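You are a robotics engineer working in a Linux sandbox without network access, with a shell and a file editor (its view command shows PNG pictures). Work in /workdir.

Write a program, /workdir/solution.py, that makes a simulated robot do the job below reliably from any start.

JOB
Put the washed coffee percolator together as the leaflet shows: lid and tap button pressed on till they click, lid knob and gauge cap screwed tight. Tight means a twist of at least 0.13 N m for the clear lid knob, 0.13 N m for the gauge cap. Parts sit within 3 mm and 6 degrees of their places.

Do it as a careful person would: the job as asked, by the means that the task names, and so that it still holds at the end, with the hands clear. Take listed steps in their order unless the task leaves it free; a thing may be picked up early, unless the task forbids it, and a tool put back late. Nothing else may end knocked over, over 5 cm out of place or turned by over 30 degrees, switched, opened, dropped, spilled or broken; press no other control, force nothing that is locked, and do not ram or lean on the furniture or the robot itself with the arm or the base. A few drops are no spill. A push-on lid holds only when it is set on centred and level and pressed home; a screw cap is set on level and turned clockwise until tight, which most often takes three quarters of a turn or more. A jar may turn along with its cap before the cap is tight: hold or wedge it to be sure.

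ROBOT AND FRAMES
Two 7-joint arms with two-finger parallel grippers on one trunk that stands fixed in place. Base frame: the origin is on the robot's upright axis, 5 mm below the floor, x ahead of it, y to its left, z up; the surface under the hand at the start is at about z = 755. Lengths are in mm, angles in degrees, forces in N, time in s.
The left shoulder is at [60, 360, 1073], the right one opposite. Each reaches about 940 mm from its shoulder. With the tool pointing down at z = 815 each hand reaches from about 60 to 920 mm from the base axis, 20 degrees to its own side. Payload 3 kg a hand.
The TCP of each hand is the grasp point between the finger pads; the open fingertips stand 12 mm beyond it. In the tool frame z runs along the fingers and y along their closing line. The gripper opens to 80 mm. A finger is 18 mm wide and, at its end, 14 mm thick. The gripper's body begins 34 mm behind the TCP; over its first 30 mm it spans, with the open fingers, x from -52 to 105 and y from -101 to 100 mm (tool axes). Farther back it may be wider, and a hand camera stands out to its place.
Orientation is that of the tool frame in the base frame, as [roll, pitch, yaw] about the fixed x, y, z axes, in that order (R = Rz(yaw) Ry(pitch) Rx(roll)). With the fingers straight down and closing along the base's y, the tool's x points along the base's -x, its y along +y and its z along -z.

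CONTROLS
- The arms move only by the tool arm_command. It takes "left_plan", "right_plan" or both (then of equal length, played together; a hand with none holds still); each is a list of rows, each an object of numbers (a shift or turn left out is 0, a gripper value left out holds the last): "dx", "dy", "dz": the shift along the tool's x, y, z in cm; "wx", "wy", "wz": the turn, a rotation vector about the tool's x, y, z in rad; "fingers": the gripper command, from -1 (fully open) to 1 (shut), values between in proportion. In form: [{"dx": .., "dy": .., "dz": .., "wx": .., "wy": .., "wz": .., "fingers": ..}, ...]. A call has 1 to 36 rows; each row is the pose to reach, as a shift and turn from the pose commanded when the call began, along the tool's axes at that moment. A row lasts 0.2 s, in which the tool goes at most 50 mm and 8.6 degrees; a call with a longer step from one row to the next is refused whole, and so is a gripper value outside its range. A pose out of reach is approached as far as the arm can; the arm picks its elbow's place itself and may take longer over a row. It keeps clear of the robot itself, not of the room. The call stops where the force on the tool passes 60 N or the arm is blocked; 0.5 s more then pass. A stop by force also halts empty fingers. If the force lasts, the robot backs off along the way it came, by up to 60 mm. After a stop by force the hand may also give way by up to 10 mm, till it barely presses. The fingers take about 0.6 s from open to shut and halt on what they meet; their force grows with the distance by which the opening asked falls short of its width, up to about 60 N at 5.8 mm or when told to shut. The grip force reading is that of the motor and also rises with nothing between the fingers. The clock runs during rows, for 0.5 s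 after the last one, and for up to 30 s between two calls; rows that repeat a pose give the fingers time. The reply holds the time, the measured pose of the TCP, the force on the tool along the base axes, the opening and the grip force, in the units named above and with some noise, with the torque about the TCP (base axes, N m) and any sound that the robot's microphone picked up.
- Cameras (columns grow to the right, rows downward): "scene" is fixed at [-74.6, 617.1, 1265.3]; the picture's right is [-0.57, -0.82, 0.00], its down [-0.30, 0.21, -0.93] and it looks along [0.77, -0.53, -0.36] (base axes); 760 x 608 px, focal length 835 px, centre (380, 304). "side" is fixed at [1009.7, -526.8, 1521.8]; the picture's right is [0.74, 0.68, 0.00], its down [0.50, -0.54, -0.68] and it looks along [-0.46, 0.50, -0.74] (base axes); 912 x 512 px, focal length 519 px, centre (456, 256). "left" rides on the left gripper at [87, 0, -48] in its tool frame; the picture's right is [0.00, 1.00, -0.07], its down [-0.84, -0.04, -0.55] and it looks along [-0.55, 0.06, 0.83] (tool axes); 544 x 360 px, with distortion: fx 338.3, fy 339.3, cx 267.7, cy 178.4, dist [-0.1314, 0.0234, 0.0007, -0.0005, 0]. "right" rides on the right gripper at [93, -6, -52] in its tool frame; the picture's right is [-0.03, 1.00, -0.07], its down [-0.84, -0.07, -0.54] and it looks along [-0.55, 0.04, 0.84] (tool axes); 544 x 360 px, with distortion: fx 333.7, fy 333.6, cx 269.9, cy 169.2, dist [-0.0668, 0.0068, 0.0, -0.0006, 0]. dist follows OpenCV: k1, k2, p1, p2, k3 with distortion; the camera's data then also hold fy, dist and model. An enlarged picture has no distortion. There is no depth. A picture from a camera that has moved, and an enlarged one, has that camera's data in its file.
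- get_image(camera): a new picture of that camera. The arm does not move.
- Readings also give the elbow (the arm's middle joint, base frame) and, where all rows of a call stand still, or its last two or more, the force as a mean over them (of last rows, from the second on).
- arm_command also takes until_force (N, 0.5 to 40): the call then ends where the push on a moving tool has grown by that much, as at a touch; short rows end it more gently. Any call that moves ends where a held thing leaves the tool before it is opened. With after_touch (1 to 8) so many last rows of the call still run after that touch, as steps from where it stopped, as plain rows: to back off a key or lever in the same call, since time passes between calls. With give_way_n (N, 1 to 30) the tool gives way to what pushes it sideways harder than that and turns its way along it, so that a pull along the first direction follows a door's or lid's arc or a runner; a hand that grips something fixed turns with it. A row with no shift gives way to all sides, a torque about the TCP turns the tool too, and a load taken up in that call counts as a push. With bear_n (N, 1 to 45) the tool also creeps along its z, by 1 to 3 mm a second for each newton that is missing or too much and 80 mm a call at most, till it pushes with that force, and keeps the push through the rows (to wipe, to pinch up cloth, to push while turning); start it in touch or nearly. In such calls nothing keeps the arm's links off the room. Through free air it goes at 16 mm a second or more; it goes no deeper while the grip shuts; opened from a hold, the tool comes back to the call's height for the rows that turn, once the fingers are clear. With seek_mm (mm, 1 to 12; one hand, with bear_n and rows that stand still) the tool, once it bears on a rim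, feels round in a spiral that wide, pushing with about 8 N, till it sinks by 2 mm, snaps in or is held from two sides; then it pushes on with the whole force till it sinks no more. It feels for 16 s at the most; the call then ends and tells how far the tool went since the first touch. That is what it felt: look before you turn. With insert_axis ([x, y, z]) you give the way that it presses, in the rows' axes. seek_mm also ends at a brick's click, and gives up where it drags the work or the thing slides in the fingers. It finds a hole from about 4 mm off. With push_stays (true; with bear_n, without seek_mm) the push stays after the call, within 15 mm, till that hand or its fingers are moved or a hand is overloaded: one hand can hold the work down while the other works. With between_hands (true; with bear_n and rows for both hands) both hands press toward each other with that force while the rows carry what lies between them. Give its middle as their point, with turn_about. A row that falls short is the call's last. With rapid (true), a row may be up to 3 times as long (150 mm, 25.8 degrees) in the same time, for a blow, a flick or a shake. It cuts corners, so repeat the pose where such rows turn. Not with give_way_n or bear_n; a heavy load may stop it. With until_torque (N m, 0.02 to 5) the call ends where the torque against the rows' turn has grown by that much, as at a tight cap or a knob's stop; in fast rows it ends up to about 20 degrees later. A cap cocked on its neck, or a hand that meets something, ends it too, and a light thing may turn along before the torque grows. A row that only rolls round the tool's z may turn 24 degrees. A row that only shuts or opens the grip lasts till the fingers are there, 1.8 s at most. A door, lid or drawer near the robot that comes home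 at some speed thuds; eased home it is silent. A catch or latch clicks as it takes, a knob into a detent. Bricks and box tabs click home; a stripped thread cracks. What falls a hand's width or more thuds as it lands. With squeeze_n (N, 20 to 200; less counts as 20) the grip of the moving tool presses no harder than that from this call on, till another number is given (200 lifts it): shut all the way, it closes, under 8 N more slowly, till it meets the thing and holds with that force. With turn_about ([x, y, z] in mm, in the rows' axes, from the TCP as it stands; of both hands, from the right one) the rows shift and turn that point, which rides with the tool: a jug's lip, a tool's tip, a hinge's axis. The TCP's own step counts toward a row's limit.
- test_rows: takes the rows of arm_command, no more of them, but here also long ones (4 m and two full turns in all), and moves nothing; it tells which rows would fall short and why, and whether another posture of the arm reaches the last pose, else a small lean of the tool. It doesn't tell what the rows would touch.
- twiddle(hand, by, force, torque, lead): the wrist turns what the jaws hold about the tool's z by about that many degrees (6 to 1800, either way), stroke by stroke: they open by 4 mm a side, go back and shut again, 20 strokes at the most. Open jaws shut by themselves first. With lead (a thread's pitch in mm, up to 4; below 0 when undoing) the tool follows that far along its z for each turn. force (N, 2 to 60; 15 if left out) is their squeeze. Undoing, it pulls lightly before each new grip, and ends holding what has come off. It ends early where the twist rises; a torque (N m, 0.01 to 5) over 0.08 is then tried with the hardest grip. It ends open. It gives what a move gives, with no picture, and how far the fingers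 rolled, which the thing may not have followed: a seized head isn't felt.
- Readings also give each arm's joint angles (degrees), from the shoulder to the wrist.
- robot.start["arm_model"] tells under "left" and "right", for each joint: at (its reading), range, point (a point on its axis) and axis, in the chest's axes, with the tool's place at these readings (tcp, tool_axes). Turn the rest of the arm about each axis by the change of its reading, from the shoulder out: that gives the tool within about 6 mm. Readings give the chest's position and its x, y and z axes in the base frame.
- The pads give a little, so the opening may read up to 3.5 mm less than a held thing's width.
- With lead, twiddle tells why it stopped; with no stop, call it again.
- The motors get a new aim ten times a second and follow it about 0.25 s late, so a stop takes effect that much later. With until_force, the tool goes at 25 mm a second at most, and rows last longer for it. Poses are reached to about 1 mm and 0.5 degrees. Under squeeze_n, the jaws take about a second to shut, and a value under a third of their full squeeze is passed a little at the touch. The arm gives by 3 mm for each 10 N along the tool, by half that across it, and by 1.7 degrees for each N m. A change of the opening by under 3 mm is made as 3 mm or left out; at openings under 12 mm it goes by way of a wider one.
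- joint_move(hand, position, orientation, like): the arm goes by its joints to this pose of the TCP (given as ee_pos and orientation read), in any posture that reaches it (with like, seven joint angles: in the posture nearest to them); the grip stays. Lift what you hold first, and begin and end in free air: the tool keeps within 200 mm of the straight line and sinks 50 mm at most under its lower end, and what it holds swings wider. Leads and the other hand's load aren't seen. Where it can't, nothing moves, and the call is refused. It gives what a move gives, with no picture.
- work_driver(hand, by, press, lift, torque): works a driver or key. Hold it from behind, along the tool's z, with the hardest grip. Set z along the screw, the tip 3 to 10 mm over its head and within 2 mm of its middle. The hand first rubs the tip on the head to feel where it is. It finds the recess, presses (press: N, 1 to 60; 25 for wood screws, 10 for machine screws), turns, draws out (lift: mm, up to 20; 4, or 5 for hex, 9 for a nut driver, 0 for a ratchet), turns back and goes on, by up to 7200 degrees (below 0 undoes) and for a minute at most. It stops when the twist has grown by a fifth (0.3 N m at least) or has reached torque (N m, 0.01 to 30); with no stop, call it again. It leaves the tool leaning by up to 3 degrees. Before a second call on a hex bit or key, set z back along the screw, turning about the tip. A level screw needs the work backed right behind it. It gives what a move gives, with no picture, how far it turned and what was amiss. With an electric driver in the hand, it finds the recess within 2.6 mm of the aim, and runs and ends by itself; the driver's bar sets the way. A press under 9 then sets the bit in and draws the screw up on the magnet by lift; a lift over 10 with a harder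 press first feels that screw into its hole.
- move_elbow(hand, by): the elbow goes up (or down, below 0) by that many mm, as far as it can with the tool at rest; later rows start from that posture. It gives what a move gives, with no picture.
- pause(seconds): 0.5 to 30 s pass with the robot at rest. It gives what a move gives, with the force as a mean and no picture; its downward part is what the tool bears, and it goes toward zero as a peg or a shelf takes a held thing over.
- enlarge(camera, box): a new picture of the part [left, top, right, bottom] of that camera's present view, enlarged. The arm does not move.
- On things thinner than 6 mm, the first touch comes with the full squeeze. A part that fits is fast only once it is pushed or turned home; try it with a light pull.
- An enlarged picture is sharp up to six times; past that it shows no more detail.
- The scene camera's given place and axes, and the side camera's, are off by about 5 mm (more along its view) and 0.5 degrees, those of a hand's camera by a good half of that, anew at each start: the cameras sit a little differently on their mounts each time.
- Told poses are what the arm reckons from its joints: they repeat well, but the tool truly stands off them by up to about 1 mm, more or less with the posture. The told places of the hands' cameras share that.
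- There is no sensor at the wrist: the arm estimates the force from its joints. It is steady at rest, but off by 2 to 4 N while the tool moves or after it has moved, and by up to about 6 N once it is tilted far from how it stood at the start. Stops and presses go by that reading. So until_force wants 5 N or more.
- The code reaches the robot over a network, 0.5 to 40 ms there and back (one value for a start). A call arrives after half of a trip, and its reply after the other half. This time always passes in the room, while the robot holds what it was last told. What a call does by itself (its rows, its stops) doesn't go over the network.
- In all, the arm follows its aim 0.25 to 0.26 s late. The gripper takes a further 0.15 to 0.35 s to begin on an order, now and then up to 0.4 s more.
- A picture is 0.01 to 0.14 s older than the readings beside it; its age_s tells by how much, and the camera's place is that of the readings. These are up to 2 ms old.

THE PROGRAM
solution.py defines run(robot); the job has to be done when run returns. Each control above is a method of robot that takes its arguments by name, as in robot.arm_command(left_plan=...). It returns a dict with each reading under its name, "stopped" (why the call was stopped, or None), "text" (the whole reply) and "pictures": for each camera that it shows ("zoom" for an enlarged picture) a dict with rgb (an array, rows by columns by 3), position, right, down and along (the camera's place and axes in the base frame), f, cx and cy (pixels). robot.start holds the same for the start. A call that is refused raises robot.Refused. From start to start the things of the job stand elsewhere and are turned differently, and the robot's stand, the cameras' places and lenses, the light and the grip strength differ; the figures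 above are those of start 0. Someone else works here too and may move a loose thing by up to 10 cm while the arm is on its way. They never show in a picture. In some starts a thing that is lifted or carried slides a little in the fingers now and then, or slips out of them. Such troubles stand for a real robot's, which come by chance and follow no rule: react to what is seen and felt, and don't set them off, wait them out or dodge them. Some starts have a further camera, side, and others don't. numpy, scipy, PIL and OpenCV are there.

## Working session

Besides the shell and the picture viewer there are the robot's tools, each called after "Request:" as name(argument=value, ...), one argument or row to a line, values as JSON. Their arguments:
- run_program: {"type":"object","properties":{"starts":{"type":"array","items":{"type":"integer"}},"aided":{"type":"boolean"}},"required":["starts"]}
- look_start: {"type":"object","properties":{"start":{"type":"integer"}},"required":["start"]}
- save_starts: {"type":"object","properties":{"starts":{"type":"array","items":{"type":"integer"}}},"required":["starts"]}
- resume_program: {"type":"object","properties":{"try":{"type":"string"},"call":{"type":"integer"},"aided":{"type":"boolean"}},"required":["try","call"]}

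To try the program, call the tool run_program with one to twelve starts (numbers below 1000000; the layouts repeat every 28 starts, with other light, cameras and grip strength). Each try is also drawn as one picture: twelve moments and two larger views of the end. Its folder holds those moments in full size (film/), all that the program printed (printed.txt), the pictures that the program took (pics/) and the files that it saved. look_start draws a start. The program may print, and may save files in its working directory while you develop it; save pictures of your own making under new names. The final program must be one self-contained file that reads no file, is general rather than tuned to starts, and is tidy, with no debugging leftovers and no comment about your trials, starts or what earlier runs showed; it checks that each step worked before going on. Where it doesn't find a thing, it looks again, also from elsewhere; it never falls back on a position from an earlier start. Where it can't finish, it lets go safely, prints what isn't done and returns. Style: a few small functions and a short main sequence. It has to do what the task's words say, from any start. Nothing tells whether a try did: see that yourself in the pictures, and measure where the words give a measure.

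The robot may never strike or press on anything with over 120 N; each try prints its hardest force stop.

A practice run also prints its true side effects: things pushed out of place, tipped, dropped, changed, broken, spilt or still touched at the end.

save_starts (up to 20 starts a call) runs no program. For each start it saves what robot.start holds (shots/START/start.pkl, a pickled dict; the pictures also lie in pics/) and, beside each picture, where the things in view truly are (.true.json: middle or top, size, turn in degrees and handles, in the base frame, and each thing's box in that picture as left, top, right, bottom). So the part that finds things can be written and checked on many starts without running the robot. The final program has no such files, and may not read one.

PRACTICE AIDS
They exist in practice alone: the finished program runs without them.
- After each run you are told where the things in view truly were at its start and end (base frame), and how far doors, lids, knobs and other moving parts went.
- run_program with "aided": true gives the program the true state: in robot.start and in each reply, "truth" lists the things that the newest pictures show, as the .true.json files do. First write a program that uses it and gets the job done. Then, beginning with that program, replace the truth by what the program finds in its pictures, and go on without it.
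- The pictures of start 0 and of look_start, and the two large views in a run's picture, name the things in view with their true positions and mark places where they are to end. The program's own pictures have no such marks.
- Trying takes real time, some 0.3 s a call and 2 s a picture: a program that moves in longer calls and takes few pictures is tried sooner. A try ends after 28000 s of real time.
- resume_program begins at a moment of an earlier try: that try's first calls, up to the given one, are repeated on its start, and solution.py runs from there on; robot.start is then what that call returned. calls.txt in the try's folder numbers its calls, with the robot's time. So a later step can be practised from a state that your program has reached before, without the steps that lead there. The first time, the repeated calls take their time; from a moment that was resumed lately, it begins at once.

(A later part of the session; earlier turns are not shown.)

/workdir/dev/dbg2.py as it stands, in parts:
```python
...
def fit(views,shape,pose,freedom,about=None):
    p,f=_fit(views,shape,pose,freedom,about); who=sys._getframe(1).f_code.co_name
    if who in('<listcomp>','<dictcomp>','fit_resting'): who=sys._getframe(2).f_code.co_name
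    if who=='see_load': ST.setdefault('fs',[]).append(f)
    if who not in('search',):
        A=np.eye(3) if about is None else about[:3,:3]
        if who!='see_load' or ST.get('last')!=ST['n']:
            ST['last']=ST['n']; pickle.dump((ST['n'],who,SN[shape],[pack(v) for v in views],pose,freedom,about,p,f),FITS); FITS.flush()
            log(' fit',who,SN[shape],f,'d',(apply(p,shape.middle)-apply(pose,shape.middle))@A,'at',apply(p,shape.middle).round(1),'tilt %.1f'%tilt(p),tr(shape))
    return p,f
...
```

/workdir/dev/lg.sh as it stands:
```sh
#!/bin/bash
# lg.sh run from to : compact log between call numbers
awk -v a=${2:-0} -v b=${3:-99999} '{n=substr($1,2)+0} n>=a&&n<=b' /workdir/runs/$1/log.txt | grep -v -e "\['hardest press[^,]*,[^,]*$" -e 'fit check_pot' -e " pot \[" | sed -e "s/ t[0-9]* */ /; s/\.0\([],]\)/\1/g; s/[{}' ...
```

```bash
cd /workdir && W=200 dev/lg.sh 051_start44 50 170 | grep -v "search [A-R]\|search SP\|search SO\|search TU"; echo; W=170 dev/lg.sh 051_start12 58 200 | grep -v "search \|squeeze\|force: 6.*w [0-9.]* $"; grep "out of reach" runs/051_start44/log.txt | cut -c60-400; grep "fit see_site GAUGE" runs/051_start6/log.txt | cut -c1-120
```

```text
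#58 fit vet LID [0.2 0.24 0.22 0.22 0.21 0.3 0.2 0.25] d [0.3 1.68 -8.15] at [577.6 -146.9 757.7] tilt 12.3 true [690 -211 766] tilt 0 z[749 782]
#58 fit vet LID [0.2 0.2 0.18 0.23 0.14 0.2 0.17 0.21] d [3.74 2.78 -0.66] at [581. -145.8 765.2] tilt 0.0 true [690 -211 766] tilt 0 z[749 782]
#58 fit vet LID [0.18 0.19 0.23 0.17 0.24] d [-0.92 -0.66 -10.49] at [494.4 -137.3 755.4] tilt 8.4 true [690 -211 766] tilt 0 z[749 782]
#58 fit vet LID [0.06 0.22 0.23 0.1 0.1] d [-2.63 1.55 0.35] at [492.6 -135.1 766.2] tilt 0.0 true [690 -211 766] tilt 0 z[749 782]
#58 fit vet LID [0.25 0.12 0.21] d [0.48 1.35 -4.19] at [485.8 -215.3 761.7] tilt 9.7 true [690 -211 766] tilt 0 z[749 782]
#58 fit vet LID [0.18 0.11 0.19] d [2.01 -1.09 -0.08] at [487.3 -217.7 765.8] tilt 0.0 true [690 -211 766] tilt 0 z[749 782]
#58 fit vet LID [0.22 0.23 0.17 0.21 0.18 0.3 0.2 0.25] d [-0.92 2.34 -6.84] at [578.4 -148.3 759.] tilt 7.9 true [690 -211 766] tilt 0 z[749 782]
#58 fit vet LID [0.18 0.19 0.18 0.23 0.12 0.21 0.16 0.22] d [1.91 4.73 -0.61] at [581.2 -145.9 765.3] tilt 0.0 true [690 -211 766] tilt 0 z[749 782]
#58 fit vet LID [0.67 0.67 0.68] d [0.5 -0.24 0.79] at [689.8 -212.8 766.7] tilt 0.7 true [690 -211 766] tilt 0 z[749 782]
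#58 fit vet LID [0.67 0.68 0.67] d [0.6 -0.22 0.46] at [689.9 -212.8 766.3] tilt 0.0 true [690 -211 766] tilt 0 z[749 782]
#58 fit vet STEM [0.31 0.21 0.23 0.07] d [2.63 -1.09 2.76] at [905.9 424.3 827.9] tilt 2.8 true [654 454 763] tilt 94 z[734 792]
#58 fit vet STEM [0.27 0.22 0.19 0.02] d [-0.76 -0.86 -0.12] at [902.5 424.5 825.] tilt 0.0 true [654 454 763] tilt 94 z[734 792]
#58 fit vet STEM [0.12 0.09 0.24 0.23] d [-0.66 1.02 -2.22] at [846.6 410.4 827.6] tilt 1.1 true [654 454 763] tilt 94 z[734 792]
#58 fit vet STEM [0.13 0.04 0.22 0.26] d [-0.33 0.47 -0.09] at [846.9 409.9 829.8] tilt 0.0 true [654 454 763] tilt 94 z[734 792]
#58 fit vet STEM [0.18 0.22] d [0.53 -0.09 -0.08] at [537.8 -260.7 829.8] tilt 2.1 true [654 454 763] tilt 94 z[734 792]
#58 fit vet STEM [0.17 0.26] d [-0.21 -0.04 -0.08] at [537.1 -260.6 829.8] tilt 0.0 true [654 454 763] tilt 94 z[734 792]
#58 fit vet STEM [0.35 0.28 0.28 0.08 0.26 0.06 0.29 0.1] d [-0.54 -2.72 7.51] at [582.7 -149.3 837.4] tilt 2.0 true [654 454 763] tilt 94 z[734 792]
#58 fit vet STEM [0.23 0.17 0.27 0.12 0.3 0.04 0.12 0.05] d [0.96 0.3 0.24] at [584.2 -146.3 830.1] tilt 0.0 true [654 454 763] tilt 94 z[734 792]
#58 fit vet STEM [0.3 0.2] d [-1.35 0.9 -0.19] at [479.9 -209.7 829.7] tilt 0.7 true [654 454 763] tilt 94 z[734 792]
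#58 fit vet STEM [0.31 0.17] d [-1.3 0.69 -0.03] at [480. -209.9 829.8] tilt 0.0 true [654 454 763] tilt 94 z[734 792]
#58 search STEM 0.02 [583. -149. 837.] tilt 2 true [654 454 763] tilt 94 z[734 792]
#58 fit vet STEM [0.34 0.11 0.07] d [-0.45 -0.13 -3.76] at [820.8 159.3 760.1] tilt 96.7 true [654 454 763] tilt 94 z[734 792]
#58 fit vet STEM [0.21 0.14 0.1] d [0.03 -1.92 0.01] at [821.3 157.5 768.6] tilt 90.6 true [654 454 763] tilt 94 z[734 792]
#58 fit vet STEM [0.24 0.08 0.1] d [0.8 1.01 -1.91] at [814.1 152.4 772.8] tilt 81.2 true [654 454 763] tilt 94 z[734 792]
#58 fit vet STEM [0.19 0.1 0.18] d [0.32 1.97 -0.01] at [813.6 153.4 779.4] tilt 81.8 true [654 454 763] tilt 94 z[734 792]
#58 fit vet STEM [0.42 0.61 0.28 0.3 0.28] d [-0.44 -5.81 -5.97] at [556.8 -58.4 757.9] tilt 89.9 true [654 454 763] tilt 94 z[734 792]
#58 fit vet STEM [0.29 0.36 0.15 0.15 0.09] d [-3. -2.22 -0.09] at [554.3 -54.8 768.5] tilt 88.7 true [654 454 763] tilt 94 z[734 792]
#58 fit vet STEM [0.57 0.41 0.25] d [2.38 -0.3 0.49] at [527.7 391.1 769.1] tilt 92.1 true [654 454 763] tilt 94 z[734 792]
#58 fit vet STEM [0.64 0.49 0.3] d [-0.5 0.01 0.08] at [524.8 391.4 768.7] tilt 89.9 true [654 454 763] tilt 94 z[734 792]
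#58 fit vet STEM [0.18 0.14 0.17 0.13] d [0.86 1.5 -2.44] at [834.1 144.9 755.1] tilt 98.7 true [654 454 763] tilt 94 z[734 792]
#58 fit vet STEM [0.17 0.12 0.13 0.13] d [-0.07 2.02 -0.02] at [833.2 145.4 757.5] tilt 96.3 true [654 454 763] tilt 94 z[734 792]
#58 fit vet STEM [0.19 0.18 0.27] d [0.04 2.55 -4.] at [757.3 238. 758.2] tilt 90.6 true [654 454 763] tilt 94 z[734 792]
#58 fit vet STEM [0.25 0.19 0.22] d [-0.46 1.19 -0.05] at [756.8 236.6 757.5] tilt 96.2 true [654 454 763] tilt 94 z[734 792]
#58 fit vet STEM [0.17 0.11 0.03 0.1] d [-2.27 -1.43 -0.99] at [827. 150. 762.9] tilt 89.7 true [654 454 763] tilt 94 z[734 792]
#58 fit vet STEM [0.14 0.12 0.08 0.08] d [0.39 -1.36 0.01] at [829.7 150. 763.9] tilt 89.8 true [654 454 763] tilt 94 z[734 792]
#58 fit vet STEM [0.23 0.21 0.23] d [1.43 -0.52 0.18] at [742.7 238.9 768.8] tilt 91.9 true [654 454 763] tilt 94 z[734 792]
#58 fit vet STEM [0.22 0.17 0.22] d [0.83 -3.23 0.07] at [742.1 236.2 763.9] tilt 89.7 true [654 454 763] tilt 94 z[734 792]
#58 fit vet STEM [0.24 0.39 0.23 0.36 0.25] d [-1.39 0.31 -6.89] at [551.9 -64.3 755.3] tilt 95.7 true [654 454 763] tilt 94 z[734 792]
#58 fit vet STEM [0.17 0.26 0.19 0.36 0.29] d [-0.68 1.15 -0.01] at [552.6 -63.4 762.2] tilt 96.0 true [654 454 763] tilt 94 z[734 792]
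#58 fit vet STEM [0.29 0.18 0.5 0.21 0.08 0.19 0.19] d [0.87 -4.44 -3.35] at [558.1 -57. 754.2] tilt 91.9 true [654 454 763] tilt 94 z[734 792]
#58 fit vet STEM [0.41 0.37 0.5 0.2 0.07 0.12 0.19] d [-0.36 -6.08 0.01] at [556.9 -58.7 757.5] tilt 95.6 true [654 454 763] tilt 94 z[734 792]
#58 fit vet STEM [0.26 0.28 0.21 0.19 0.41] d [0.74 -1.63 -1.83] at [626. 249.8 760.4] tilt 99.0 true [654 454 763] tilt 94 z[734 792]
#58 fit vet STEM [0.28 0.25 0.28 0.18 0.35] d [0.88 3.23 -0.05] at [626.2 254.6 757.5] tilt 94.7 true [654 454 763] tilt 94 z[734 792]
#58 fit vet STEM [0.19 0.22 0.22] d [0.71 0.59 2.03] at [742. 236. 764.2] tilt 92.7 true [654 454 763] tilt 94 z[734 792]
#58 fit vet STEM [0.23 0.16 0.17] d [0.29 -0.83 0.01] at [741.6 234.6 757.5] tilt 96.5 true [654 454 763] tilt 94 z[734 792]
#58 fit vet STEM [0.27 0.27 0.32 0.3 0.36] d [0.06 -0.73 -4.68] at [873.3 366.7 757.5] tilt 91.7 true [654 454 763] tilt 94 z[734 792]
#58 fit vet STEM [0.14 0.19 0.4 0.31 0.37] d [-2.81 0.17 -0.08] at [870.5 367.6 762.1] tilt 95.7 true [654 454 763] tilt 94 z[734 792]
#58 fit vet STEM [0.58 0.51 0.23] d [0.62 -0.05 -2.21] at [525.9 391.4 760.] tilt 102.6 true [654 454 763] tilt 94 z[734 792]
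#58 fit vet STEM [0.58 0.5 0.24] d [-0.22 -0.54 0.02] at [525.1 390.9 762.2] tilt 96.4 true [654 454 763] tilt 94 z[734 792]
#58 fit vet STEM [0.49 0.43 0.59 0.59] d [1.89 -0.92 -7.24] at [655.2 454.5 772.2] tilt 85.4 true [654 454 763] tilt 94 z[734 792]
#58 fit vet STEM [0.39 0.28 0.56 0.56] d [2.15 0.03 0.] at [655.4 455.4 779.4] tilt 82.4 true [654 454 763] tilt 94 z[734 792]
#58 fit vet STEM [0.21 0.29 0.23] d [1.76 0.14 0.66] at [723. 243.5 780.1] tilt 82.8 true [654 454 763] tilt 94 z[734 792]
#58 fit vet STEM [0.19 0.21 0.22] d [2.34 -0.74 0.01] at [723.6 242.7 774.7] tilt 82.6 true [654 454 763] tilt 94 z[734 792]
#58 fit vet STEM [0.17 0.27 0.04] d [0.04 -1.2 3.26] at [805.3 158.2 789.5] tilt 70.5 true [654 454 763] tilt 94 z[734 792]
#58 fit vet STEM [0.18 0.26 0.02] d [-0.7 -0.99 -0.] at [804.6 158.4 790.9] tilt 72.9 true [654 454 763] tilt 94 z[734 792]
#58 fit vet STEM [0.45 0.55 0.43 0.34] d [3.1 -1.31 1.07] at [528.4 378.1 763.3] tilt 91.2 true [654 454 763] tilt 94 z[734 792]
#58 fit vet STEM [0.4 0.43 0.42 0.29] d [2.88 -1.27 0.] at [528.2 378.1 762.2] tilt 95.5 true [654 454 763] tilt 94 z[734 792]
#58 fit vet STEM [0.1 0.17 0.13] d [-1.21 0. -1.74] at [812.1 163.4 784.5] tilt 75.1 true [654 454 763] tilt 94 z[734 792]
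#58 fit vet STEM [0.11 0.15 0.09] d [-1.22 1.74 -0.03] at [812.1 165.1 790.9] tilt 72.8 true [654 454 763] tilt 94 z[734 792]
#58 fit vet STEM [0.33 0.35 0.27] d [-3.01 0.34 -3.71] at [862.3 347.7 764.9] tilt 83.7 true [654 454 763] tilt 94 z[734 792]
#58 fit vet STEM [0.27 0.3 0.21] d [-4.59 -0.99 -0.06] at [860.7 346.4 768.5] tilt 89.4 true [654 454 763] tilt 94 z[734 792]
#58 fit vet STEM [0.41 0.38 0.47 0.25 0.19 0.15 0.16] d [-2.26 -5.33 -5.46] at [551. -57.9 756.8] tilt 94.7 true [654 454 763] tilt 94 z[734 792]
#58 fit vet STEM [0.43 0.35 0.45 0.23 0.1 0.15 0.17] d [-2.27 -4.76 -0.06] at [551. -57.4 757.5] tilt 95.3 true [654 454 763] tilt 94 z[734 792]
#58 fit vet STEM [0.31 0.29 0.3] d [-2.24 1.05 -5.27] at [771. -267.6 756.9] tilt 92.1 true [654 454 763] tilt 94 z[734 792]
#58 fit vet STEM [0.04 0.2 0.34] d [-3.75 2.43 -0.02] at [769.5 -266.2 762.2] tilt 96.6 true [654 454 763] tilt 94 z[734 792]
#58 fit vet STEM [0.28 0.4 0.28 0.2] d [0.21 1.8 -0.17] at [657.5 -338.8 762.] tilt 91.3 true [654 454 763] tilt 94 z[734 792]
#58 fit vet STEM [0.31 0.39 0.25 0.19] d [-0.37 1.06 0.01] at [656.9 -339.5 757.5] tilt 95.7 true [654 454 763] tilt 94 z[734 792]
#58 fit vet STEM [0.47 0.48 0.55 0.62] d [1.02 2.59 -1.47] at [654.3 454. 767.1] tilt 90.1 true [654 454 763] tilt 94 z[734 792]
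#58 fit vet STEM [0.51 0.44 0.59 0.62] d [1.2 2.64 -0.07] at [654.5 454. 768.5] tilt 89.6 true [654 454 763] tilt 94 z[734 792]
#58 fit vet STEM [0.13 0.16 0.11] d [1.19 -0.51 2.78] at [826.5 146.9 760.3] tilt 98.7 true [654 454 763] tilt 94 z[734 792]
#58 fit vet STEM [0.14 0.14 0.13] d [0.66 -1.27 0.02] at [825.9 146.1 762.2] tilt 96.2 true [654 454 763] tilt 94 z[734 792]
#58 fit vet STEM [0.31 0.28] d [2.26 -0.13 0.2] at [531.5 447.3 762.4] tilt 96.2 true [654 454 763] tilt 94 z[734 792]
#58 fit vet STEM [0.34 0.32] d [2.92 -0.46 0.] at [532.2 446.9 757.5] tilt 96.0 true [654 454 763] tilt 94 z[734 792]
#58 fit vet STEM [0.44 0.44 0.34 0.21 0.1 0.21 0.22] d [-2.18 -6.37 -7.43] at [555.1 -59. 756.4] tilt 88.6 true [654 454 763] tilt 94 z[734 792]
#58 fit vet STEM [0.4 0.42 0.35 0.05 0.08 0.11 0.03] d [2.23 2.26 -0.02] at [559.5 -50.3 768.6] tilt 90.0 true [654 454 763] tilt 94 z[734 792]
#58 fit vet STEM [0.59 0.52 0.31] d [2.38 0.45 -1.59] at [527.6 407.8 760.6] tilt 93.2 true [654 454 763] tilt 94 z[734 792]
#58 fit vet STEM [0.59 0.5 0.23] d [1.8 -1.21 0.03] at [527.1 406.2 762.2] tilt 96.4 true [654 454 763] tilt 94 z[734 792]
#58 fit vet STEM [0.22 0.26 0.13] d [-2.94 -0.91 -4.81] at [826.3 142.5 752.7] tilt 101.1 true [654 454 763] tilt 94 z[734 792]
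#58 fit vet STEM [0.12 0.16 0.12] d [0.7 -1.26 0.02] at [830. 142.1 757.5] tilt 96.4 true [654 454 763] tilt 94 z[734 792]
#58 fit vet STEM [0.45 0.55 0.42 0.34] d [3.07 -1.25 1.19] at [528.3 378.1 763.4] tilt 91.0 true [654 454 763] tilt 94 z[734 792]
#58 fit vet STEM [0.3 0.43 0.39 0.33] d [2.34 -1.51 0.03] at [527.6 377.9 757.5] tilt 96.3 true [654 454 763] tilt 94 z[734 792]
#58 fit vet STEM [0.29 0.22 0.22 0.18 0.4] d [1.44 -0.54 -3.3] at [626.7 250.9 765.3] tilt 95.2 true [654 454 763] tilt 94 z[734 792]
#58 fit vet STEM [0.21 0.27 0.21 0.15 0.14] d [1.28 1.35 -0.01] at [626.6 252.7 768.6] tilt 89.5 true [654 454 763] tilt 94 z[734 792]
#58 fit vet STEM [0.15 0.18 0.1] d [1.6 -0.37 2.61] at [822.9 143. 766.5] tilt 89.9 true [654 454 763] tilt 94 z[734 792]
#58 fit vet STEM [0.04 0.17 0.17] d [-0.77 0.45 -0.01] at [820.5 143.9 763.9] tilt 90.2 true [654 454 763] tilt 94 z[734 792]
#58 fit vet STEM [0.47 0.49 0.56 0.58] d [0.36 1.38 0.78] at [661.6 452.8 763.] tilt 93.5 true [654 454 763] tilt 94 z[734 792]
#58 fit vet STEM [0.41 0.44 0.55 0.58] d [-0.35 1.31 0.01] at [660.9 452.7 762.2] tilt 95.2 true [654 454 763] tilt 94 z[734 792]
#58 fit vet STEM [0.59 0.41 0.3] d [2.31 -1.03 -1.05] at [531.6 418.4 761.2] tilt 97.1 true [654 454 763] tilt 94 z[734 792]
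#58 fit vet STEM [0.59 0.4 0.33] d [2.7 -1.11 0.02] at [532. 418.3 757.5] tilt 96.5 true [654 454 763] tilt 94 z[734 792]
#58 fit vet STEM [0.44 0.36 0.55 0.23 0.14 0.16 0.25] d [0.24 -6.68 -6.35] at [553.5 -59.3 755.9] tilt 92.4 true [654 454 763] tilt 94 z[734 792]
#58 fit vet STEM [0.41 0.34 0.47 0.21 0.05 0.16 0.2] d [-0.15 -5.17 0.02] at [553.1 -57.8 757.5] tilt 95.3 true [654 454 763] tilt 94 z[734 792]
#58 fit vet STEM [0.44 0.53 0.29 0.26 0.26] d [-1.92 -6.35 -7.25] at [555.4 -59. 756.6] tilt 91.5 true [654 454 763] tilt 94 z[734 792]
#58 fit vet STEM [0.32 0.29 0.24 0.14 0.09] d [-2.51 -2.62 -0.03] at [554.8 -55.2 763.8] tilt 92.1 true [654 454 763] tilt 94 z[734 792]
#58 fit vet STEM [0.35 0.45 0.41 0.27 0.17] d [2.37 -0.68 -4.31] at [523.6 342.7 757.9] tilt 99.2 true [654 454 763] tilt 94 z[734 792]
#58 fit vet STEM [0.48 0.55 0.32 0.27 0.06] d [3.55 0.79 0.03] at [524.8 344.2 762.2] tilt 94.5 true [654 454 763] tilt 94 z[734 792]
#58 fit vet STEM [0.28 0.25 0.29 0.17 0.36] d [0.19 3.1 -5.51] at [625.5 254.5 756.7] tilt 93.7 true [654 454 763] tilt 94 z[734 792]
#58 fit vet STEM [0.32 0.28 0.29 0.15 0.27] d [0.81 4.2 -0.03] at [626.1 255.6 762.2] tilt 96.1 true [654 454 763] tilt 94 z[734 792]
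#58 fit vet STEM [0.46 0.56 0.4 0.27 0.04] d [3.27 0.52 1.39] at [524.5 343.9 763.6] tilt 89.5 true [654 454 763] tilt 94 z[734 792]
#58 fit vet STEM [0.35 0.41 0.4 0.27 0.06] d [2.31 -0.45 -0.02] at [523.6 342.9 757.5] tilt 97.3 true [654 454 763] tilt 94 z[734 792]
#58 fit vet STEM [0.51 0.48 0.57 0.64] d [-3.26 2.25 1.97] at [654. 453.6 764.2] tilt 92.2 true [654 454 763] tilt 94 z[734 792]
#58 fit vet STEM [0.43 0.56 0.56 0.66] d [-1.92 2.03 0.09] at [655.3 453.4 762.3] tilt 94.5 true [654 454 763] tilt 94 z[734 792]
#58 search STEM 0.21 [655. 453. 762.] tilt 95 true [654 454 763] tilt 94 z[734 792]
#58 fit vet BASKET [0.24 0.22 0.22] d [-0.7 0.35 0.18] at [924.6 333.7 765.7] tilt 2.1 true [693 307 771] tilt 0 z[749 792]
#58 fit vet BASKET [0.24 0.21 0.2] d [-0.72 0.3 -0.23] at [924.6 333.7 765.3] tilt 0.0 true [693 307 771] tilt 0 z[749 792]
#58 fit vet BASKET [0.09 0.05 0.22] d [-0.31 -0.65 -0.74] at [547. -261.2 769.4] tilt 2.5 true [693 307 771] tilt 0 z[749 792]
#58 fit vet BASKET [0.09 0.05 0.21] d [0.28 -0.78 -0.04] at [547.6 -261.4 770.1] tilt 0.0 true [693 307 771] tilt 0 z[749 792]
#58 fit vet BASKET [0.17 0.47] d [0.82 -0.41 -3.96] at [690.1 425. 766.2] tilt 6.1 true [693 307 771] tilt 0 z[749 792]
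#58 fit vet BASKET [0.17 0.4] d [0.55 -0.45 0.06] at [689.8 425. 770.2] tilt 0.0 true [693 307 771] tilt 0 z[749 792]
#58 fit vet BASKET [0.52 0.43 0.06 0.12 0.11] d [0.76 0.32 -2.82] at [678. 411.7 767.4] tilt 2.4 true [693 307 771] tilt 0 z[749 792]
#58 fit vet BASKET [0.49 0.42 0.04 0.09 0.11] d [0.34 -0.3 -0.23] at [677.6 411.1 769.9] tilt 0.0 true [693 307 771] tilt 0 z[749 792]
#58 fit vet BASKET [0.66 0.66 0.75 0.73] d [0.49 0.69 0.62] at [693.8 306.1 770.8] tilt 0.4 true [693 307 771] tilt 0 z[749 792]
#58 fit vet BASKET [0.66 0.67 0.75 0.73] d [0.62 0.56 0.4] at [693.9 306. 770.6] tilt 0.0 true [693 307 771] tilt 0 z[749 792]
#58 fit vet SPREADER [0.27 0.24 0.21] d [0.16 -1.57 0.37] at [777.4 -62.2 753.5] tilt 4.5 true [699 415 758] tilt 0 z[749 767]
#58 fit vet SPREADER [0.23 0.17 0.2] d [0.21 -0.48 -0.1] at [777.5 -61.1 753.] tilt 0.0 true [699 415 758] tilt 0 z[749 767]
#58 fit vet SPREADER [0.19 0.29 0.15 0.08 0.12] d [2.01 1.02 3.27] at [525.3 -73.6 761.1] tilt 3.1 true [699 415 758] tilt 0 z[749 767]
#58 fit vet SPREADER [0.23 0.17 0.11 0.08 0.13] d [0.29 -0.22 0.14] at [523.6 -74.8 758.] tilt 0.0 true [699 415 758] tilt 0 z[749 767]
#58 fit vet SPREADER [0.25 0.27] d [0.2 -1.1 2.39] at [543.5 -257.7 760.2] tilt 3.9 true [699 415 758] tilt 0 z[749 767]
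< truncated lines 118-687 >
...0.27 -0.89] at [698.1 -198. 763.2] tilt 7.0 true [866 -94 769] tilt 0 z[752 786]
#104 fit vet LID [0.12 0.18 0.16 0.16 0.18 0.13] d [2.54 2.02 -0.15] at [697.2 -196.3 764.] tilt 0.0 true [866 -94 769] tilt 0 z[752 786]
#104 fit vet LID [0.6 0.56 0.63 0.63] d [8.57 2.47 7.73] at [863.3 -95.8 771.8] tilt 0.7 true [866 -94 769] tilt 0 z[752 786]
#104 fit vet LID [0.45 0.3 0.64 0.7] d [11.15 5.67 2.66] at [865.8 -92.6 766.8] tilt 0.0 true [866 -94 769] tilt 0 z[752 786]
#104 fit vet LID [0.08 0.04 0.07 0.14 0.14 0.06 0.2 0.07 0.24] d [0.88 0.92 -2.24] at [649.6 -119.4 761.9] tilt 6.8 true [866 -94 769] tilt 0 z[752 786]
#104 fit vet LID [0.1 0.04 0.04 0.13 0.13 0.11 0.14 0.09 0.19] d [2.52 2.12 -0.2] at [651.2 -118.2 763.9] tilt 0.0 true [866 -94 769] tilt 0 z[752 786]
#104 fit vet LID [0.17 0.2 0.22 0.14 0.2] d [0.62 2.29 -0.4] at [717.3 -108. 763.7] tilt 2.1 true [866 -94 769] tilt 0 z[752 786]
#104 fit vet LID [0.14 0.19 0.19 0.16 0.2] d [0.45 2.26 0.03] at [717.1 -108. 764.1] tilt 0.0 true [866 -94 769] tilt 0 z[752 786]
#104 fit vet LID [0.59 0.44 0.64 0.68] d [-3.88 -1.92 5.16] at [864.8 -94.2 769.3] tilt 0.1 true [866 -94 769] tilt 0 z[752 786]
#104 fit vet LID [0.38 0.26 0.61 0.7] d [-2.17 0.71 1.41] at [866.5 -91.6 765.5] tilt 0.0 true [866 -94 769] tilt 0 z[752 786]
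#104 fit vet STEM [0.28 0.21 0.3 0.22] d [-0.56 -0.53 1.55] at [694.1 351.2 830.6] tilt 1.4 true [875 366 835] tilt 0 z[752 917]
#104 fit vet STEM [0.37 0.19 0.24 0.15] d [-0.3 -0.03 0.34] at [694.4 351.7 829.4] tilt 0.0 true [875 366 835] tilt 0 z[752 917]
#104 fit vet STEM [0.1 0.24 0.3] d [0.11 -0.5 -0.21] at [750.8 -194.8 828.8] tilt 0.6 true [875 366 835] tilt 0 z[752 917]
#104 fit vet STEM [0.12 0.25 0.31] d [0.31 -0.34 -0.] at [751. -194.6 829.] tilt 0.0 true [875 366 835] tilt 0 z[752 917]
#104 fit vet STEM [0.09 0.23 0.26] d [1.33 0.9 1.35] at [736. -221.4 830.4] tilt 0.7 true [875 366 835] tilt 0 z[752 917]
#104 fit vet STEM [0.08 0.24 0.24] d [1.47 0.85 0.02] at [736.2 -221.4 829.] tilt 0.0 true [875 366 835] tilt 0 z[752 917]
#104 fit vet STEM [0.25 0.24 0.27] d [1.54 0.62 -0.65] at [744.2 -207.7 828.4] tilt 1.0 true [875 366 835] tilt 0 z[752 917]
#104 fit vet STEM [0.22 0.22 0.26] d [0.9 -0.47 -0.01] at [743.6 -208.8 829.] tilt 0.0 true [875 366 835] tilt 0 z[752 917]
#104 fit vet STEM [0.3 0.66] d [-0.31 0.85 -2.83] at [880.4 362.5 826.2] tilt 1.8 true [875 366 835] tilt 0 z[752 917]
#104 fit vet STEM [0.16 0.57] d [-0.01 0.63 -0.04] at [880.7 362.3 829.] tilt 0.0 true [875 366 835] tilt 0 z[752 917]
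#104 fit vet BASKET [0.33 0.58 0.31 0.21 0.13 0.19 0.14] d [1.71 -1.94 -0.31] at [674.4 343.8 768.2] tilt 7.2 true [695 338 774] tilt 0 z[752 796]
#104 fit vet BASKET [0.28 0.47 0.29 0.23 0.09 0.18 0.11] d [1.02 -2.56 0.21] at [673.7 343.1 768.7] tilt 0.0 true [695 338 774] tilt 0 z[752 796]
#104 fit vet BASKET [0.2 0.14 0.45 0.43] d [-1.09 -1.1 0.95] at [839.6 300.6 769.4] tilt 0.5 true [695 338 774] tilt 0 z[752 796]
#104 fit vet BASKET [0.17 0.15 0.45 0.43] d [-0.73 -1.29 0.29] at [840. 300.4 768.8] tilt 0.0 true [695 338 774] tilt 0 z[752 796]
#104 fit vet BASKET [0.26 0.29 0.24 0.31 0.09 0.09 0.09 0.07 0.11] d [0.43 0.08 -0.93] at [657.1 351.8 767.6] tilt 3.1 true [695 338 774] tilt 0 z[752 796]
#104 fit vet BASKET [0.3 0.29 0.25 0.28 0.1 0.12 0.1 0.12 0.08] d [0.13 -0.09 0.02] at [656.8 351.6 768.5] tilt 0.0 true [695 338 774] tilt 0 z[752 796]
#104 fit vet BASKET [0.38 0.35 0.13 0.16] d [0.87 1.75 -0.84] at [827.6 291.5 767.7] tilt 1.4 true [695 338 774] tilt 0 z[752 796]
#104 fit vet BASKET [0.39 0.35 0.15 0.14] d [-0.88 -0.97 -0.04] at [825.8 288.7 768.5] tilt 0.0 true [695 338 774] tilt 0 z[752 796]
#104 fit vet BASKET [0.61 0.62 0.6 0.74] d [-0.46 0.71 5.79] at [694.2 338.4 774.3] tilt 0.4 true [695 338 774] tilt 0 z[752 796]
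#104 fit vet BASKET [0.58 0.58 0.6 0.67] d [-0.19 0.24 4.4] at [694.5 337.9 772.9] tilt 0.0 true [695 338 774] tilt 0 z[752 796]
#104 fit vet SPREADER [0.22 0.18 0.18 0.15 0.33] d [0.97 0.71 1.65] at [661.7 -73.6 757.6] tilt 3.1 true [858 278 761] tilt 0 z[752 770]
#104 fit vet SPREADER [0.2 0.15 0.17 0.14 0.33] d [1.44 0.54 0.04] at [662.1 -73.8 756.] tilt 0.0 true [858 278 761] tilt 0 z[752 770]
#104 fit vet SPREADER [0.52] d [1.51 0.48 0.1] at [676.2 342.2 756.1] tilt 3.9 true [858 278 761] tilt 0 z[752 770]
#104 fit vet SPREADER [0.52] d [1.84 -0.18 0.01] at [676.5 341.5 756.] tilt 0.0 true [858 278 761] tilt 0 z[752 770]
#104 fit vet SPREADER [0.07 0.12 0.29] d [-1.07 -0.71 1.04] at [755.6 -225. 757.] tilt 2.9 true [858 278 761] tilt 0 z[752 770]
#104 fit vet SPREADER [0.04 0.1 0.29] d [-0.58 -0.48 -0.11] at [756.1 -224.8 755.9] tilt 0.0 true [858 278 761] tilt 0 z[752 770]
#104 fit vet SPREADER [0.74 0.66 0.69 0.74] d [-2.1 1.2 4.25] at [858.6 276.9 760.2] tilt 0.7 true [858 278 761] tilt 0 z[752 770]
#104 fit vet SPREADER [0.65 0.6 0.69 0.66] d [-0.74 -0.2 1.86] at [859.9 275.5 757.8] tilt 0.0 true [858 278 761] tilt 0 z[752 770]
#104 fit vet TUBE [0.27 0.1] d [-0.47 -3.96 2.45] at [774.2 465.7 812.1] tilt 1.4 true [744 -208 820] tilt 0 z[752 887]
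#104 fit vet TUBE [0.24 0.07] d [-1.13 -3.61 0.04] at [773.6 466.1 809.7] tilt 0.0 true [744 -208 820] tilt 0 z[752 887]
#104 fit vet TUBE [0.27 0.03 0.06 0.03 0.05 0.58 0.4 0.59 0.36] d [-0.12 0.15 1.43] at [624.6 -168.1 815.7] tilt 3.9 true [744 -208 820] tilt 0 z[752 887]
#104 fit vet TUBE [0.22 0.03 0.02 0.01 0.03 0.6 0.35 0.56 0.35] d [0.47 -0.57 -0.18] at [625.2 -168.9 814.1] tilt 0.0 true [744 -208 820] tilt 0 z[752 887]
#104 fit vet TUBE [0.18 0.46 0.21] d [-0.5 0.3 -0.88] at [728.2 -212. 813.4] tilt 2.7 true [744 -208 820] tilt 0 z[752 887]
#104 fit vet TUBE [0.16 0.46 0.19] d [2.2 0.88 -0.02] at [730.9 -211.4 814.3] tilt 0.0 true [744 -208 820] tilt 0 z[752 887]
#104 fit vet TUBE [0.21 0.42 0.41 0.18] d [-2.19 -1.58 -1.3] at [750.5 -193.9 813.] tilt 0.9 true [744 -208 820] tilt 0 z[752 887]
#104 fit vet TUBE [0.18 0.4 0.37 0.14] d [-2.28 -1.58 -0.07] at [750.4 -193.9 814.2] tilt 0.0 true [744 -208 820] tilt 0 z[752 887]
#104 fit vet TUBE [0.51 0.74 0.67] d [-1.78 -1.84 6.07] at [742.9 -208.1 820.4] tilt 0.1 true [744 -208 820] tilt 0 z[752 887]
#104 fit vet TUBE [0.19 0.52 0.42] d [-2.03 -2.07 -0.] at [742.7 -208.4 814.3] tilt 0.0 true [744 -208 820] tilt 0 z[752 887]
#104 fit vet BUTTON [0.23 0.37 0.41 0.28 0.28] d [0.82 0.77 -1.28] at [723.5 -109.5 757.2] tilt 2.6 true [650 -115 764] tilt 0 z[752 775]
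#104 fit vet BUTTON [0.23 0.37 0.38 0.31 0.38] d [0.85 0.28 -0.27] at [723.5 -110. 758.2] tilt 0.0 true [650 -115 764] tilt 0 z[752 775]
#104 fit vet BUTTON [0.43 0.6 0.43 0.59] d [0.1 -1.45 5.27] at [696.8 -195.8 763.7] tilt 5.1 true [650 -115 764] tilt 0 z[752 775]
#104 fit vet BUTTON [0.4 0.17 0.17 0.38] d [-0.24 -0.43 0.09] at [696.4 -194.7 758.6] tilt 0.0 true [650 -115 764] tilt 0 z[752 775]
#104 fit vet BUTTON [0.21 0.05 0.36 0.45] d [2.55 -0.21 -1.98] at [647.2 -98.5 756.5] tilt 3.5 true [650 -115 764] tilt 0 z[752 775]
#104 fit vet BUTTON [0.05 0.07 0.36 0.4] d [2.89 -0.94 -0.16] at [647.6 -99.2 758.3] tilt 0.0 true [650 -115 764] tilt 0 z[752 775]
#104 fit vet BUTTON [0.45 0.45] d [0.54 0.04 -1.28] at [823.2 441.7 757.2] tilt 4.8 true [650 -115 764] tilt 0 z[752 775]
#104 fit vet BUTTON [0.4 0.34] d [-0.67 0.51 -0.11] at [822. 442.2 758.4] tilt 0.0 true [650 -115 764] tilt 0 z[752 775]
#104 fit vet BUTTON [0.63 0.77 0.67 0.84 0.82 0.86 0.84] d [-1.31 -2.21 5.69] at [649.4 -114.5 764.2] tilt 2.0 true [650 -115 764] tilt 0 z[752 775]
#104 fit vet BUTTON [0.24 0.22 0.18 0.84 0.82 0.84 0.84] d [-1.79 1.11 0.23] at [648.9 -111.2 758.7] tilt 0.0 true [650 -115 764] tilt 0 z[752 775]
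#104 fit vet KNOB [0.24 0.36] d [-2.16 -1.28 -0.64] at [778.5 170.4 756.7] tilt 3.8 true [720 -109 767] tilt 0 z[752 782]
#104 fit vet KNOB [0.21 0.28] d [-1.68 -1.43 -0.] at [779. 170.3 757.3] tilt 0.0 true [720 -109 767] tilt 0 z[752 782]
#104 fit vet KNOB [0.29 0.23 0.17] d [2.55 -2.53 3.06] at [589.2 427.2 765.1] tilt 0.2 true [720 -109 767] tilt 0 z[752 782]
#104 fit vet KNOB [0.28 0.24 0.14] d [1.66 -3.1 -0.26] at [588.4 426.6 761.8] tilt 0.0 true [720 -109 767] tilt 0 z[752 782]
#104 fit vet KNOB [0.44 0.42 0.41 0.39 0.38] d [-3.23 -2.7 4.28] at [719.5 -109. 766.3] tilt 0.6 true [720 -109 767] tilt 0 z[752 782]
#104 fit vet KNOB [0.21 0.44 0.44 0.27 0.26] d [-0. -1.35 0.49] at [722.7 -107.7 762.5] tilt 0.0 true [720 -109 767] tilt 0 z[752 782]
#104 fit vet KNOB [0.19 0.27 0.24 0.19 0.31] d [0.55 0.72 5.34] at [695.2 -193.6 767.4] tilt 0.6 true [720 -109 767] tilt 0 z[752 782]
#104 fit vet KNOB [0.12 0.31 0.23 0.12 0.31] d [1.1 2.74 0.14] at [695.8 -191.6 762.2] tilt 0.0 true [720 -109 767] tilt 0 z[752 782]
#104 fit vet KNOB [0.3 0.28] d [1.05 0.94 -0.92] at [827.7 444.6 761.1] tilt 2.2 true [720 -109 767] tilt 0 z[752 782]
#104 fit vet KNOB [0.3 0.26] d [0.9 1.3 -0.1] at [827.6 445. 761.9] tilt 0.0 true [720 -109 767] tilt 0 z[752 782]
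#104 fit vet COLLAR [0.2 0.25 0.28 0.28] d [-1.04 0.24 -0.] at [667.7 -288.1 752.] tilt 4.8 true [826 441 757] tilt 0 z[752 762]
#104 fit vet COLLAR [0.22 0.28 0.24 0.22] d [-0.47 -0.3 0.05] at [668.2 -288.6 752.1] tilt 0.0 true [826 441 757] tilt 0 z[752 762]
#104 fit vet COLLAR [0.3 0.64 0.31 0.29] d [-1.78 1.99 5.73] at [696.9 -196.3 757.7] tilt 2.7 true [826 441 757] tilt 0 z[752 762]
#104 fit vet COLLAR [0.19 0.35 0.25 0.26] d [-2.9 1.46 -0.11] at [695.8 -196.8 751.9] tilt 0.0 true [826 441 757] tilt 0 z[752 762]
#104 fit vet COLLAR [0.27 0.33] d [-0.37 1.24 0.22] at [754.3 -225.1 752.2] tilt 1.0 true [826 441 757] tilt 0 z[752 762]
#104 fit vet COLLAR [0.24 0.33] d [0.49 0.83 -0.01] at [755.2 -225.5 752.] tilt 0.0 true [826 441 757] tilt 0 z[752 762]
#104 fit vet COLLAR [0.2 0.44 0.27 0.28] d [-0.74 0.29 -2.95] at [695.9 -196. 749.] tilt 2.3 true [826 441 757] tilt 0 z[752 762]
#104 fit vet COLLAR [0.22 0.36 0.25 0.26] d [-1. -0.41 -0.12] at [695.7 -196.7 751.9] tilt 0.0 true [826 441 757] tilt 0 z[752 762]
#104 fit vet COLLAR [0.65 0.75] d [-2.94 1.59 3.9] at [825.7 441.3 755.9] tilt 1.7 true [826 441 757] tilt 0 z[752 762]
#104 fit vet COLLAR [0.34 0.74] d [-1.53 0.84 0.32] at [827.2 440.5 752.3] tilt 0.0 true [826 441 757] tilt 0 z[752 762]
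#104 fit vet CAP [0.19 0.25 0.14] d [-0.07 -0.34 0.65] at [586.6 431.4 761.6] tilt 2.3 true [697 -196 766] tilt 0 z[752 780]
#104 fit vet CAP [0.24 0.25 0.12] d [-0.35 -1. 0.05] at [586.3 430.7 761.] tilt 0.0 true [697 -196 766] tilt 0 z[752 780]
#104 fit vet CAP [0.11 0.23 0.02 0.27 0.27] d [1.07 -0.82 0.72] at [665.8 -287.1 761.6] tilt 3.7 true [697 -196 766] tilt 0 z[752 780]
#104 fit vet CAP [0.14 0.19 0.01 0.28 0.29] d [0.56 -0.64 -0.05] at [665.2 -286.9 760.9] tilt 0.0 true [697 -196 766] tilt 0 z[752 780]
#104 fit vet CAP [0.32 0.13 0.1 0.15 0.27] d [0.72 -0.92 -0.1] at [685.4 -167.2 760.8] tilt 2.2 true [697 -196 766] tilt 0 z[752 780]
#104 fit vet CAP [0.32 0.14 0.1 0.17 0.29] d [0.41 -0.94 0.03] at [685.1 -167.2 760.9] tilt 0.0 true [697 -196 766] tilt 0 z[752 780]
#104 fit vet CAP [0.35 0.31] d [-0.89 -0.88 -0.39] at [755.8 -231.2 760.5] tilt 4.2 true [697 -196 766] tilt 0 z[752 780]
#104 fit vet CAP [0.3 0.29] d [-0.83 -0.14 -0.02] at [755.9 -230.4 760.9] tilt 0.0 true [697 -196 766] tilt 0 z[752 780]
#104 fit vet CAP [0.57 0.66 0.66 0.5 0.69] d [-0.22 -1.89 6.37] at [696.5 -196.2 767.3] tilt 0.3 true [697 -196 766] tilt 0 z[752 780]
#104 fit vet CAP [0.25 0.29 0.22 0.16 0.7] d [-0.17 0.55 0.47] at [696.5 -193.7 761.4] tilt 0.0 true [697 -196 766] tilt 0 z[752 780]
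#104 fit vet SPRING [0.06 0.08 0.05 0.27 0.22 0.2] d [0.32 -0.87 -0.21] at [613. 12.8 751.7] tilt 1.1 true [745 214 763] tilt 0 z[753 773]
#104 fit vet SPRING [0.08 0.08 0.03 0.26 0.19 0.2] d [0.29 -1.05 -0.02] at [613. 12.6 751.9] tilt 0.0 true [745 214 763] tilt 0 z[753 773]
#104 fit vet SPRING [0.09 0.11 0.29 0.24] d [0.76 1.39 0.4] at [653.4 -286.9 757.] tilt 2.0 true [745 214 763] tilt 0 z[753 773]
#104 fit vet SPRING [0.09 0.13 0.28 0.24] d [1.13 0.4 -0.06] at [653.8 -287.9 756.5] tilt 0.0 true [745 214 763] tilt 0 z[753 773]
#104 fit vet SPRING [0.25 0.13 0.16 0.21 0.22 0.28] d [1.84 2.4 -1.09] at [596.5 218.1 755.5] tilt 0.5 true [745 214 763] tilt 0 z[753 773]
#104 fit vet SPRING [0.28 0.06 0.03 0.21 0.19 0.25] d [0.49 0.93 0.22] at [595.2 216.6 756.8] tilt 0.0 true [745 214 763] tilt 0 z[753 773]
#104 fit vet SPRING [0.17 0.27] d [0.28 -0.8 -0.34] at [975. -227.1 756.2] tilt 1.3 true [745 214 763] tilt 0 z[753 773]
#104 fit vet SPRING [0.17 0.27] d [-0.18 -0.95 -0.06] at [974.5 -227.3 756.5] tilt 0.0 true [745 214 763] tilt 0 z[753 773]
#104 fit vet SPRING [0.48 0.28] d [-0.8 0.78 2.29] at [745.9 212.5 758.9] tilt 1.7 true [745 214 763] tilt 0 z[753 773]
#104 fit vet SPRING [0.45 0.16] d [0.67 0.38 0.07] at [747.4 212.1 756.6] tilt 0.0 true [745 214 763] tilt 0 z[753 773]
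#114 left force: 6 [677.6 129.5 952.5] yaw -115 F [0.8 1 -10.9] Tz -0.01 w 3.5 ["STOP force]
#120 carried pot -85.0 [0. 0. 0.]
#135 carried pot -85.0 [0. 0. 0.]
#151 carried pot 9.500000000000057 [0. 0. 0.]
#151 plan_pick left risk 0.41 [878.57 363.93 897.98] [-14.79 17.68 -0.73] up [-52. 0. 236.]
#157 fit take_hold STEM [0.67 0.73] d [-5.35 3.91 8.12] at [875. 366.5 834.3] tilt 1.7 true [875 366 835] tilt 0 z[752 917]
#157 fit take_hold STEM [0.58 0.59] d [-5.12 5.04 0.72] at [877.3 366. 829.7] tilt 0.0 true [875 366 835] tilt 0 z[752 917]
#167 tray_rose False
#168 plan_insertion left risk 0.22 [735.75 98.53 938.64] [-51.2 16.3 -0.1] up [0. 0. 195.]
#174 fit see_load STEM [0.49 0.63] d [1.68 -0.63 -0.99] at [734.2 100.4 1052.7] tilt 0.4 true [735 100 1057] tilt 0 z[975 1140]
#174 load [43.95 -0.81 142.01] swing -16.4 at [734.2 100.4 1057.1] H [0.56 0.47 0.34 0.73 0.2 0.27]
#175 fit see_site RIM [0.4] d [0.41 -5.6 0.] at [735.8 93. 954.8] tilt 0.0 
#179 left force: 6 [737.9 90.3 947.2] yaw -51 F [1.3 0.8 1.2] Tz 0.2 w 9.8 ["STOP force]
#181 fit see_site RIM [0.41] d [0.75 -5.73 0.] at [736.1 92.9 954.8] tilt 0.0 
#185 left force: 6 [737.5 91.5 942.2] yaw -51 F [-0.2 1.9 4] Tz 0.12 w 9.8 ["STOP force]
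#190 fit shows_at STEM [0.66] d [-1.94 -3.61 4.52] at [733.4 95. 874.7] tilt 0.0 true [734 95 875] tilt 0 z[793 957]
#193 fit shows_at STEM [0.33] d [2.15 -1.34 3.94] at [737.5 97.3 874.1] tilt 0.0 true [734 95 875] tilt 0 z[793 957]
#193 !! TROUBLE the pump stem does not show in its place @ [need] true [734 95 875] tilt 0 z[793 957]
#196 == pump stem again
#200 fit shows_at STEM [0.66] d [-2.04 -3.87 3.83] at [733.7 94.9 874.] tilt 0.0 true [734 95 875] tilt 0 z[793 957]
#429 t708  fit see_site GAUGE [0.7] d [-0.15  0.03  0.  ] at [635.3 -46.  912.4] tilt 0.0 
#460 t757  fit see_site GAUGE [0.74] d [-0.41  0.03  0.  ] at [635.3 -46.  912.4] tilt 0.0 
#464 t762  fit see_site GAUGE [0.22] d [-3.33 -3.7   0.  ] at [632.3 -49.7 912.4] tilt 0.0 
#465 t762  fit see_site GAUGE [0.12] d [-1.36  0.04  0.  ] at [634.3 -46.  912.4] tilt 0.0 
#534 t857  fit see_site GAUGE [0.71] d [-0.05 -0.03  0.  ] at [629.8 -59.9 912.4] tilt 0.0 
```

```bash
cd /workdir && sed -i "s/if who not in('search',)/if who not in('search','vet')/" dev/dbg2.py && sed -i '/ fit vet /d' runs/051*/log.txt && sed -i 's/| cut -c1-\${W:-190}/| cut -c1-${W:-190} | head -${N:-70}/' dev/lg.sh; grep -e "find_pot" -e " pot \[" -e TROUBLE runs/051_start12/log.txt | head -9 | cut -c1-130; W=150 N=30 dev/lg.sh 051_start44 58 170 | grep -v "search [A-R]\|search SP\|search SO\|search TU"; grep "out of reach" runs/051_start44/log.txt | cut -c80-300 | head -2
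```

```text
#4 t5  fit find_pot RIM [0.52 0.48] d [-3.94  2.19  0.98] at [671.1  82.2 959.6] tilt 0.0 
#32 t40  pot [670.22  84.23 747.07] S 1.018 face -3.0 true [670.17  84.35] 747.0 -3.0
#63 t100 !! TROUBLE something is in the way of the pot's rim @ ['face_pot', 'g', 'carry_pot', 'reach', 'need'] true [875.0, 366.0,
#74 t113  fit find_pot RIM [0.5  0.46] d [-4.13  1.86 -1.59] at [740.9 106.9 954.8] tilt 0.0 
#78 t119  pot [739.49 101.74 742.41] S 1.018 face -0.5 true [736.15 105.9 ] 747.0 -2.0
#120 t194  pot [737.82  97.97 742.41] S 1.018 face -34.5 true [735.45 101.86] 747.0 -91.0
#135 t224  pot [737.99  95.72 742.41] S 1.018 face 178.5 true [734.85  99.9 ] 747.0 -178.0
#151 t254  pot [735.37  98.6  742.41] S 1.018 face -171.5 true [732.54  94.05] 747.0 -171.0
#193 t327 !! TROUBLE the pump stem does not show in its place @ ['need'] true [734.0, 95.0, 875.0] tilt 0 z[793.0, 957.0] yaw -108
#58 search STEM 0.02 [583. -149. 837.] tilt 2 true [654 454 763] tilt 94 z[734 792]
#58 search STEM 0.21 [655. 453. 762.] tilt 95 true [654 454 763] tilt 94 z[734 792]
#58 plan_pick left risk 5.87 [721.43 445.96 765.08] [-6.44 -25. 0.] up [-55. 0. 251.]
#58 remedies [(7.3 move_ p stem) (6.5 move_ plate) (9.8 g array([25. -92.])) (9.8 g array([-67. -67.])) (9.8 g array([56. -33.])) (9.8 g array([-0. -3
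#64 fit take_hold STEM [0.69 0.71] d [-0.06 0.11 -0.03] at [655.3 453.5 762.3] tilt 94.1 true [654 454 763] tilt 94 z[734 792]
#64 fit take_hold STEM [0.68 0.71] d [-0. 0.11 -0.02] at [655.3 453.5 762.7] tilt 94.4 true [654 454 763] tilt 94 z[734 792]
#66 left force: 6 [720.9 446.4 767.2] yaw -7 F [1.2 -0.6 1.6] Tz 0.0 w 16.4 ["STOP force]
#67 left force: 6 [721.9 446.7 767.2] yaw -6 F [0.3 -0.6 4.7] Tz 0.03 w 16.4 
#71 left squeeze_n: 60 [722.3 446.4 767.2] yaw -6 F [3.6 0.2 13.8] Tz -0.05 w 9.0 
#74 !! TROUBLE the left hand fell short @ [fetch pick try_lifting move] true [652 454 775] tilt 95 z[746 805]
#75 plan_setting_down left risk 3.77 [636.58 453.51 767.83] [60. -24.9 0.] up [0. 0. 248.]
#78 left force: 6 [636.6 454. 773.8] yaw 60 F [0.5 -0.3 1.5] Tz -0.01 w 9.0 ["STOP force]
#83 == pump stem again
#111 search STEM 0.01 [899. 397. 825.] tilt 0 true [594 402 762] tilt 95 z[728 796]
#111 search STEM 0.07 [597. 408. 762.] tilt 95 true [594 402 762] tilt 95 z[728 796]
```

```bash
cd /workdir && W=150 N=200 dev/lg.sh 051_start44 111 260 | grep -v "search [A-R]\|search SP\|search SO\|search TU\|search STEM 0.0[0-2]\|==\|TROUBLE" | awk '!(/take_hold/ && ++k%2)' | head -32; OMP_NUM_THREADS=1 python3 dev/fv.py 051_start44 117
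```

```text
#111 search STEM 0.07 [597. 408. 762.] tilt 95 true [594 402 762] tilt 95 z[728 796]
#111 plan_pick left risk 9.65 [634.27 462.96 765.71] [55.64 -37. 0.] up [0. 0. 250.]
#111 remedies [(12.6 move_ p stem) (16.4 move_ spring) (16.7 move_ collar) (14.3 move_ basket) (15.5 move_ plate) (14.9 g array([25. -92.])) (14.9 g a
#117 fit take_hold STEM [0.41 0.4] d [-0.7 -7.36 0.02] at [596.1 400.7 762.4] tilt 95.2 true [594 402 762] tilt 95 z[728 796]
#119 left force: 6 [634.1 455.9 774.1] yaw 56 F [0.7 0.3 1.3] Tz -0.2 w 16.0 ["STOP force]
#120 left force: 6 [634.1 456. 774.2] yaw 56 F [0.7 0.4 1.4] Tz -0.16 w 16.0 ["STOP force]
#152 search STEM 0.12 [596. 401. 769.] tilt 90 true [594 402 762] tilt 95 z[728 796]
#152 plan_pick left risk 3.73 [633.41 456.4 774.39] [55.4 -45. 0.] up [0. 0. 241.]
#158 fit take_hold STEM [0.4 0.37] d [0.53 0.59 -0.03] at [596.1 402.1 768.1] tilt 90.7 true [594 402 762] tilt 95 z[728 796]
#160 left force: 6 [632.9 456.1 773.7] yaw 55 F [1.2 0.3 3.1] Tz -0.17 w 16.0 ["STOP force]
#161 left force: 6 [632.8 456.4 773.6] yaw 55 F [1.1 0.4 2.2] Tz -0.18 w 16.0 ["STOP force]
#193 search STEM 0.13 [593. 403. 762.] tilt 96 true [594 402 762] tilt 95 z[728 796]
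#193 plan_pick left risk 11.25 [630.64 457.63 766.04] [55.82 -45. 0.] up [0. 0. 250.]
#193 remedies [(14.5 move_ p stem) (18.3 move_ spring) (21.8 move_ collar) (17.2 move_ basket) (17.2 move_ plate) (17.0 g array([25. -92.])) (17.0 g a
#199 fit take_hold STEM [0.42 0.55] d [1.21 -0.84 -0.03] at [594.6 401.9 761.9] tilt 96.6 true [594 402 762] tilt 95 z[728 796]
#201 left force: 6 [632.4 456.7 774.] yaw 56 F [0.2 -0.5 2.7] Tz -0.14 w 16.0 ["STOP force]
#202 left force: 6 [632.4 456.5 773.9] yaw 55 F [-0.3 -0.5 2.5] Tz -0.11 w 16.0 ["STOP force]
#234 search STEM 0.11 [592. 401. 762.] tilt 94 true [594 402 762] tilt 95 z[728 796]
#234 plan_pick left risk 13.99 [630.16 456.23 765.11] [55.48 -37. 0.] up [0. 0. 251.]
#234 remedies [(17.7 move_ p stem) (21.6 move_ spring) (25.3 move_ collar) (22.0 move_ basket) (19.5 move_ plate) (20.2 g array([25. -92.])) (20.2 g a
#240 fit take_hold STEM [0.38 0.4] d [-1.54 0.92 0.01] at [590.9 402.3 763.] tilt 93.5 true [594 402 762] tilt 95 z[728 796]
#242 left force: 6 [632.9 457. 774.2] yaw 56 F [1.1 -0.3 2] Tz -0.15 w 16.0 ["STOP force]
#243 left force: 6 [632.9 457.2 774.3] yaw 56 F [0.9 -0.2 2] Tz -0.14 w 16.0 ["STOP force]
```

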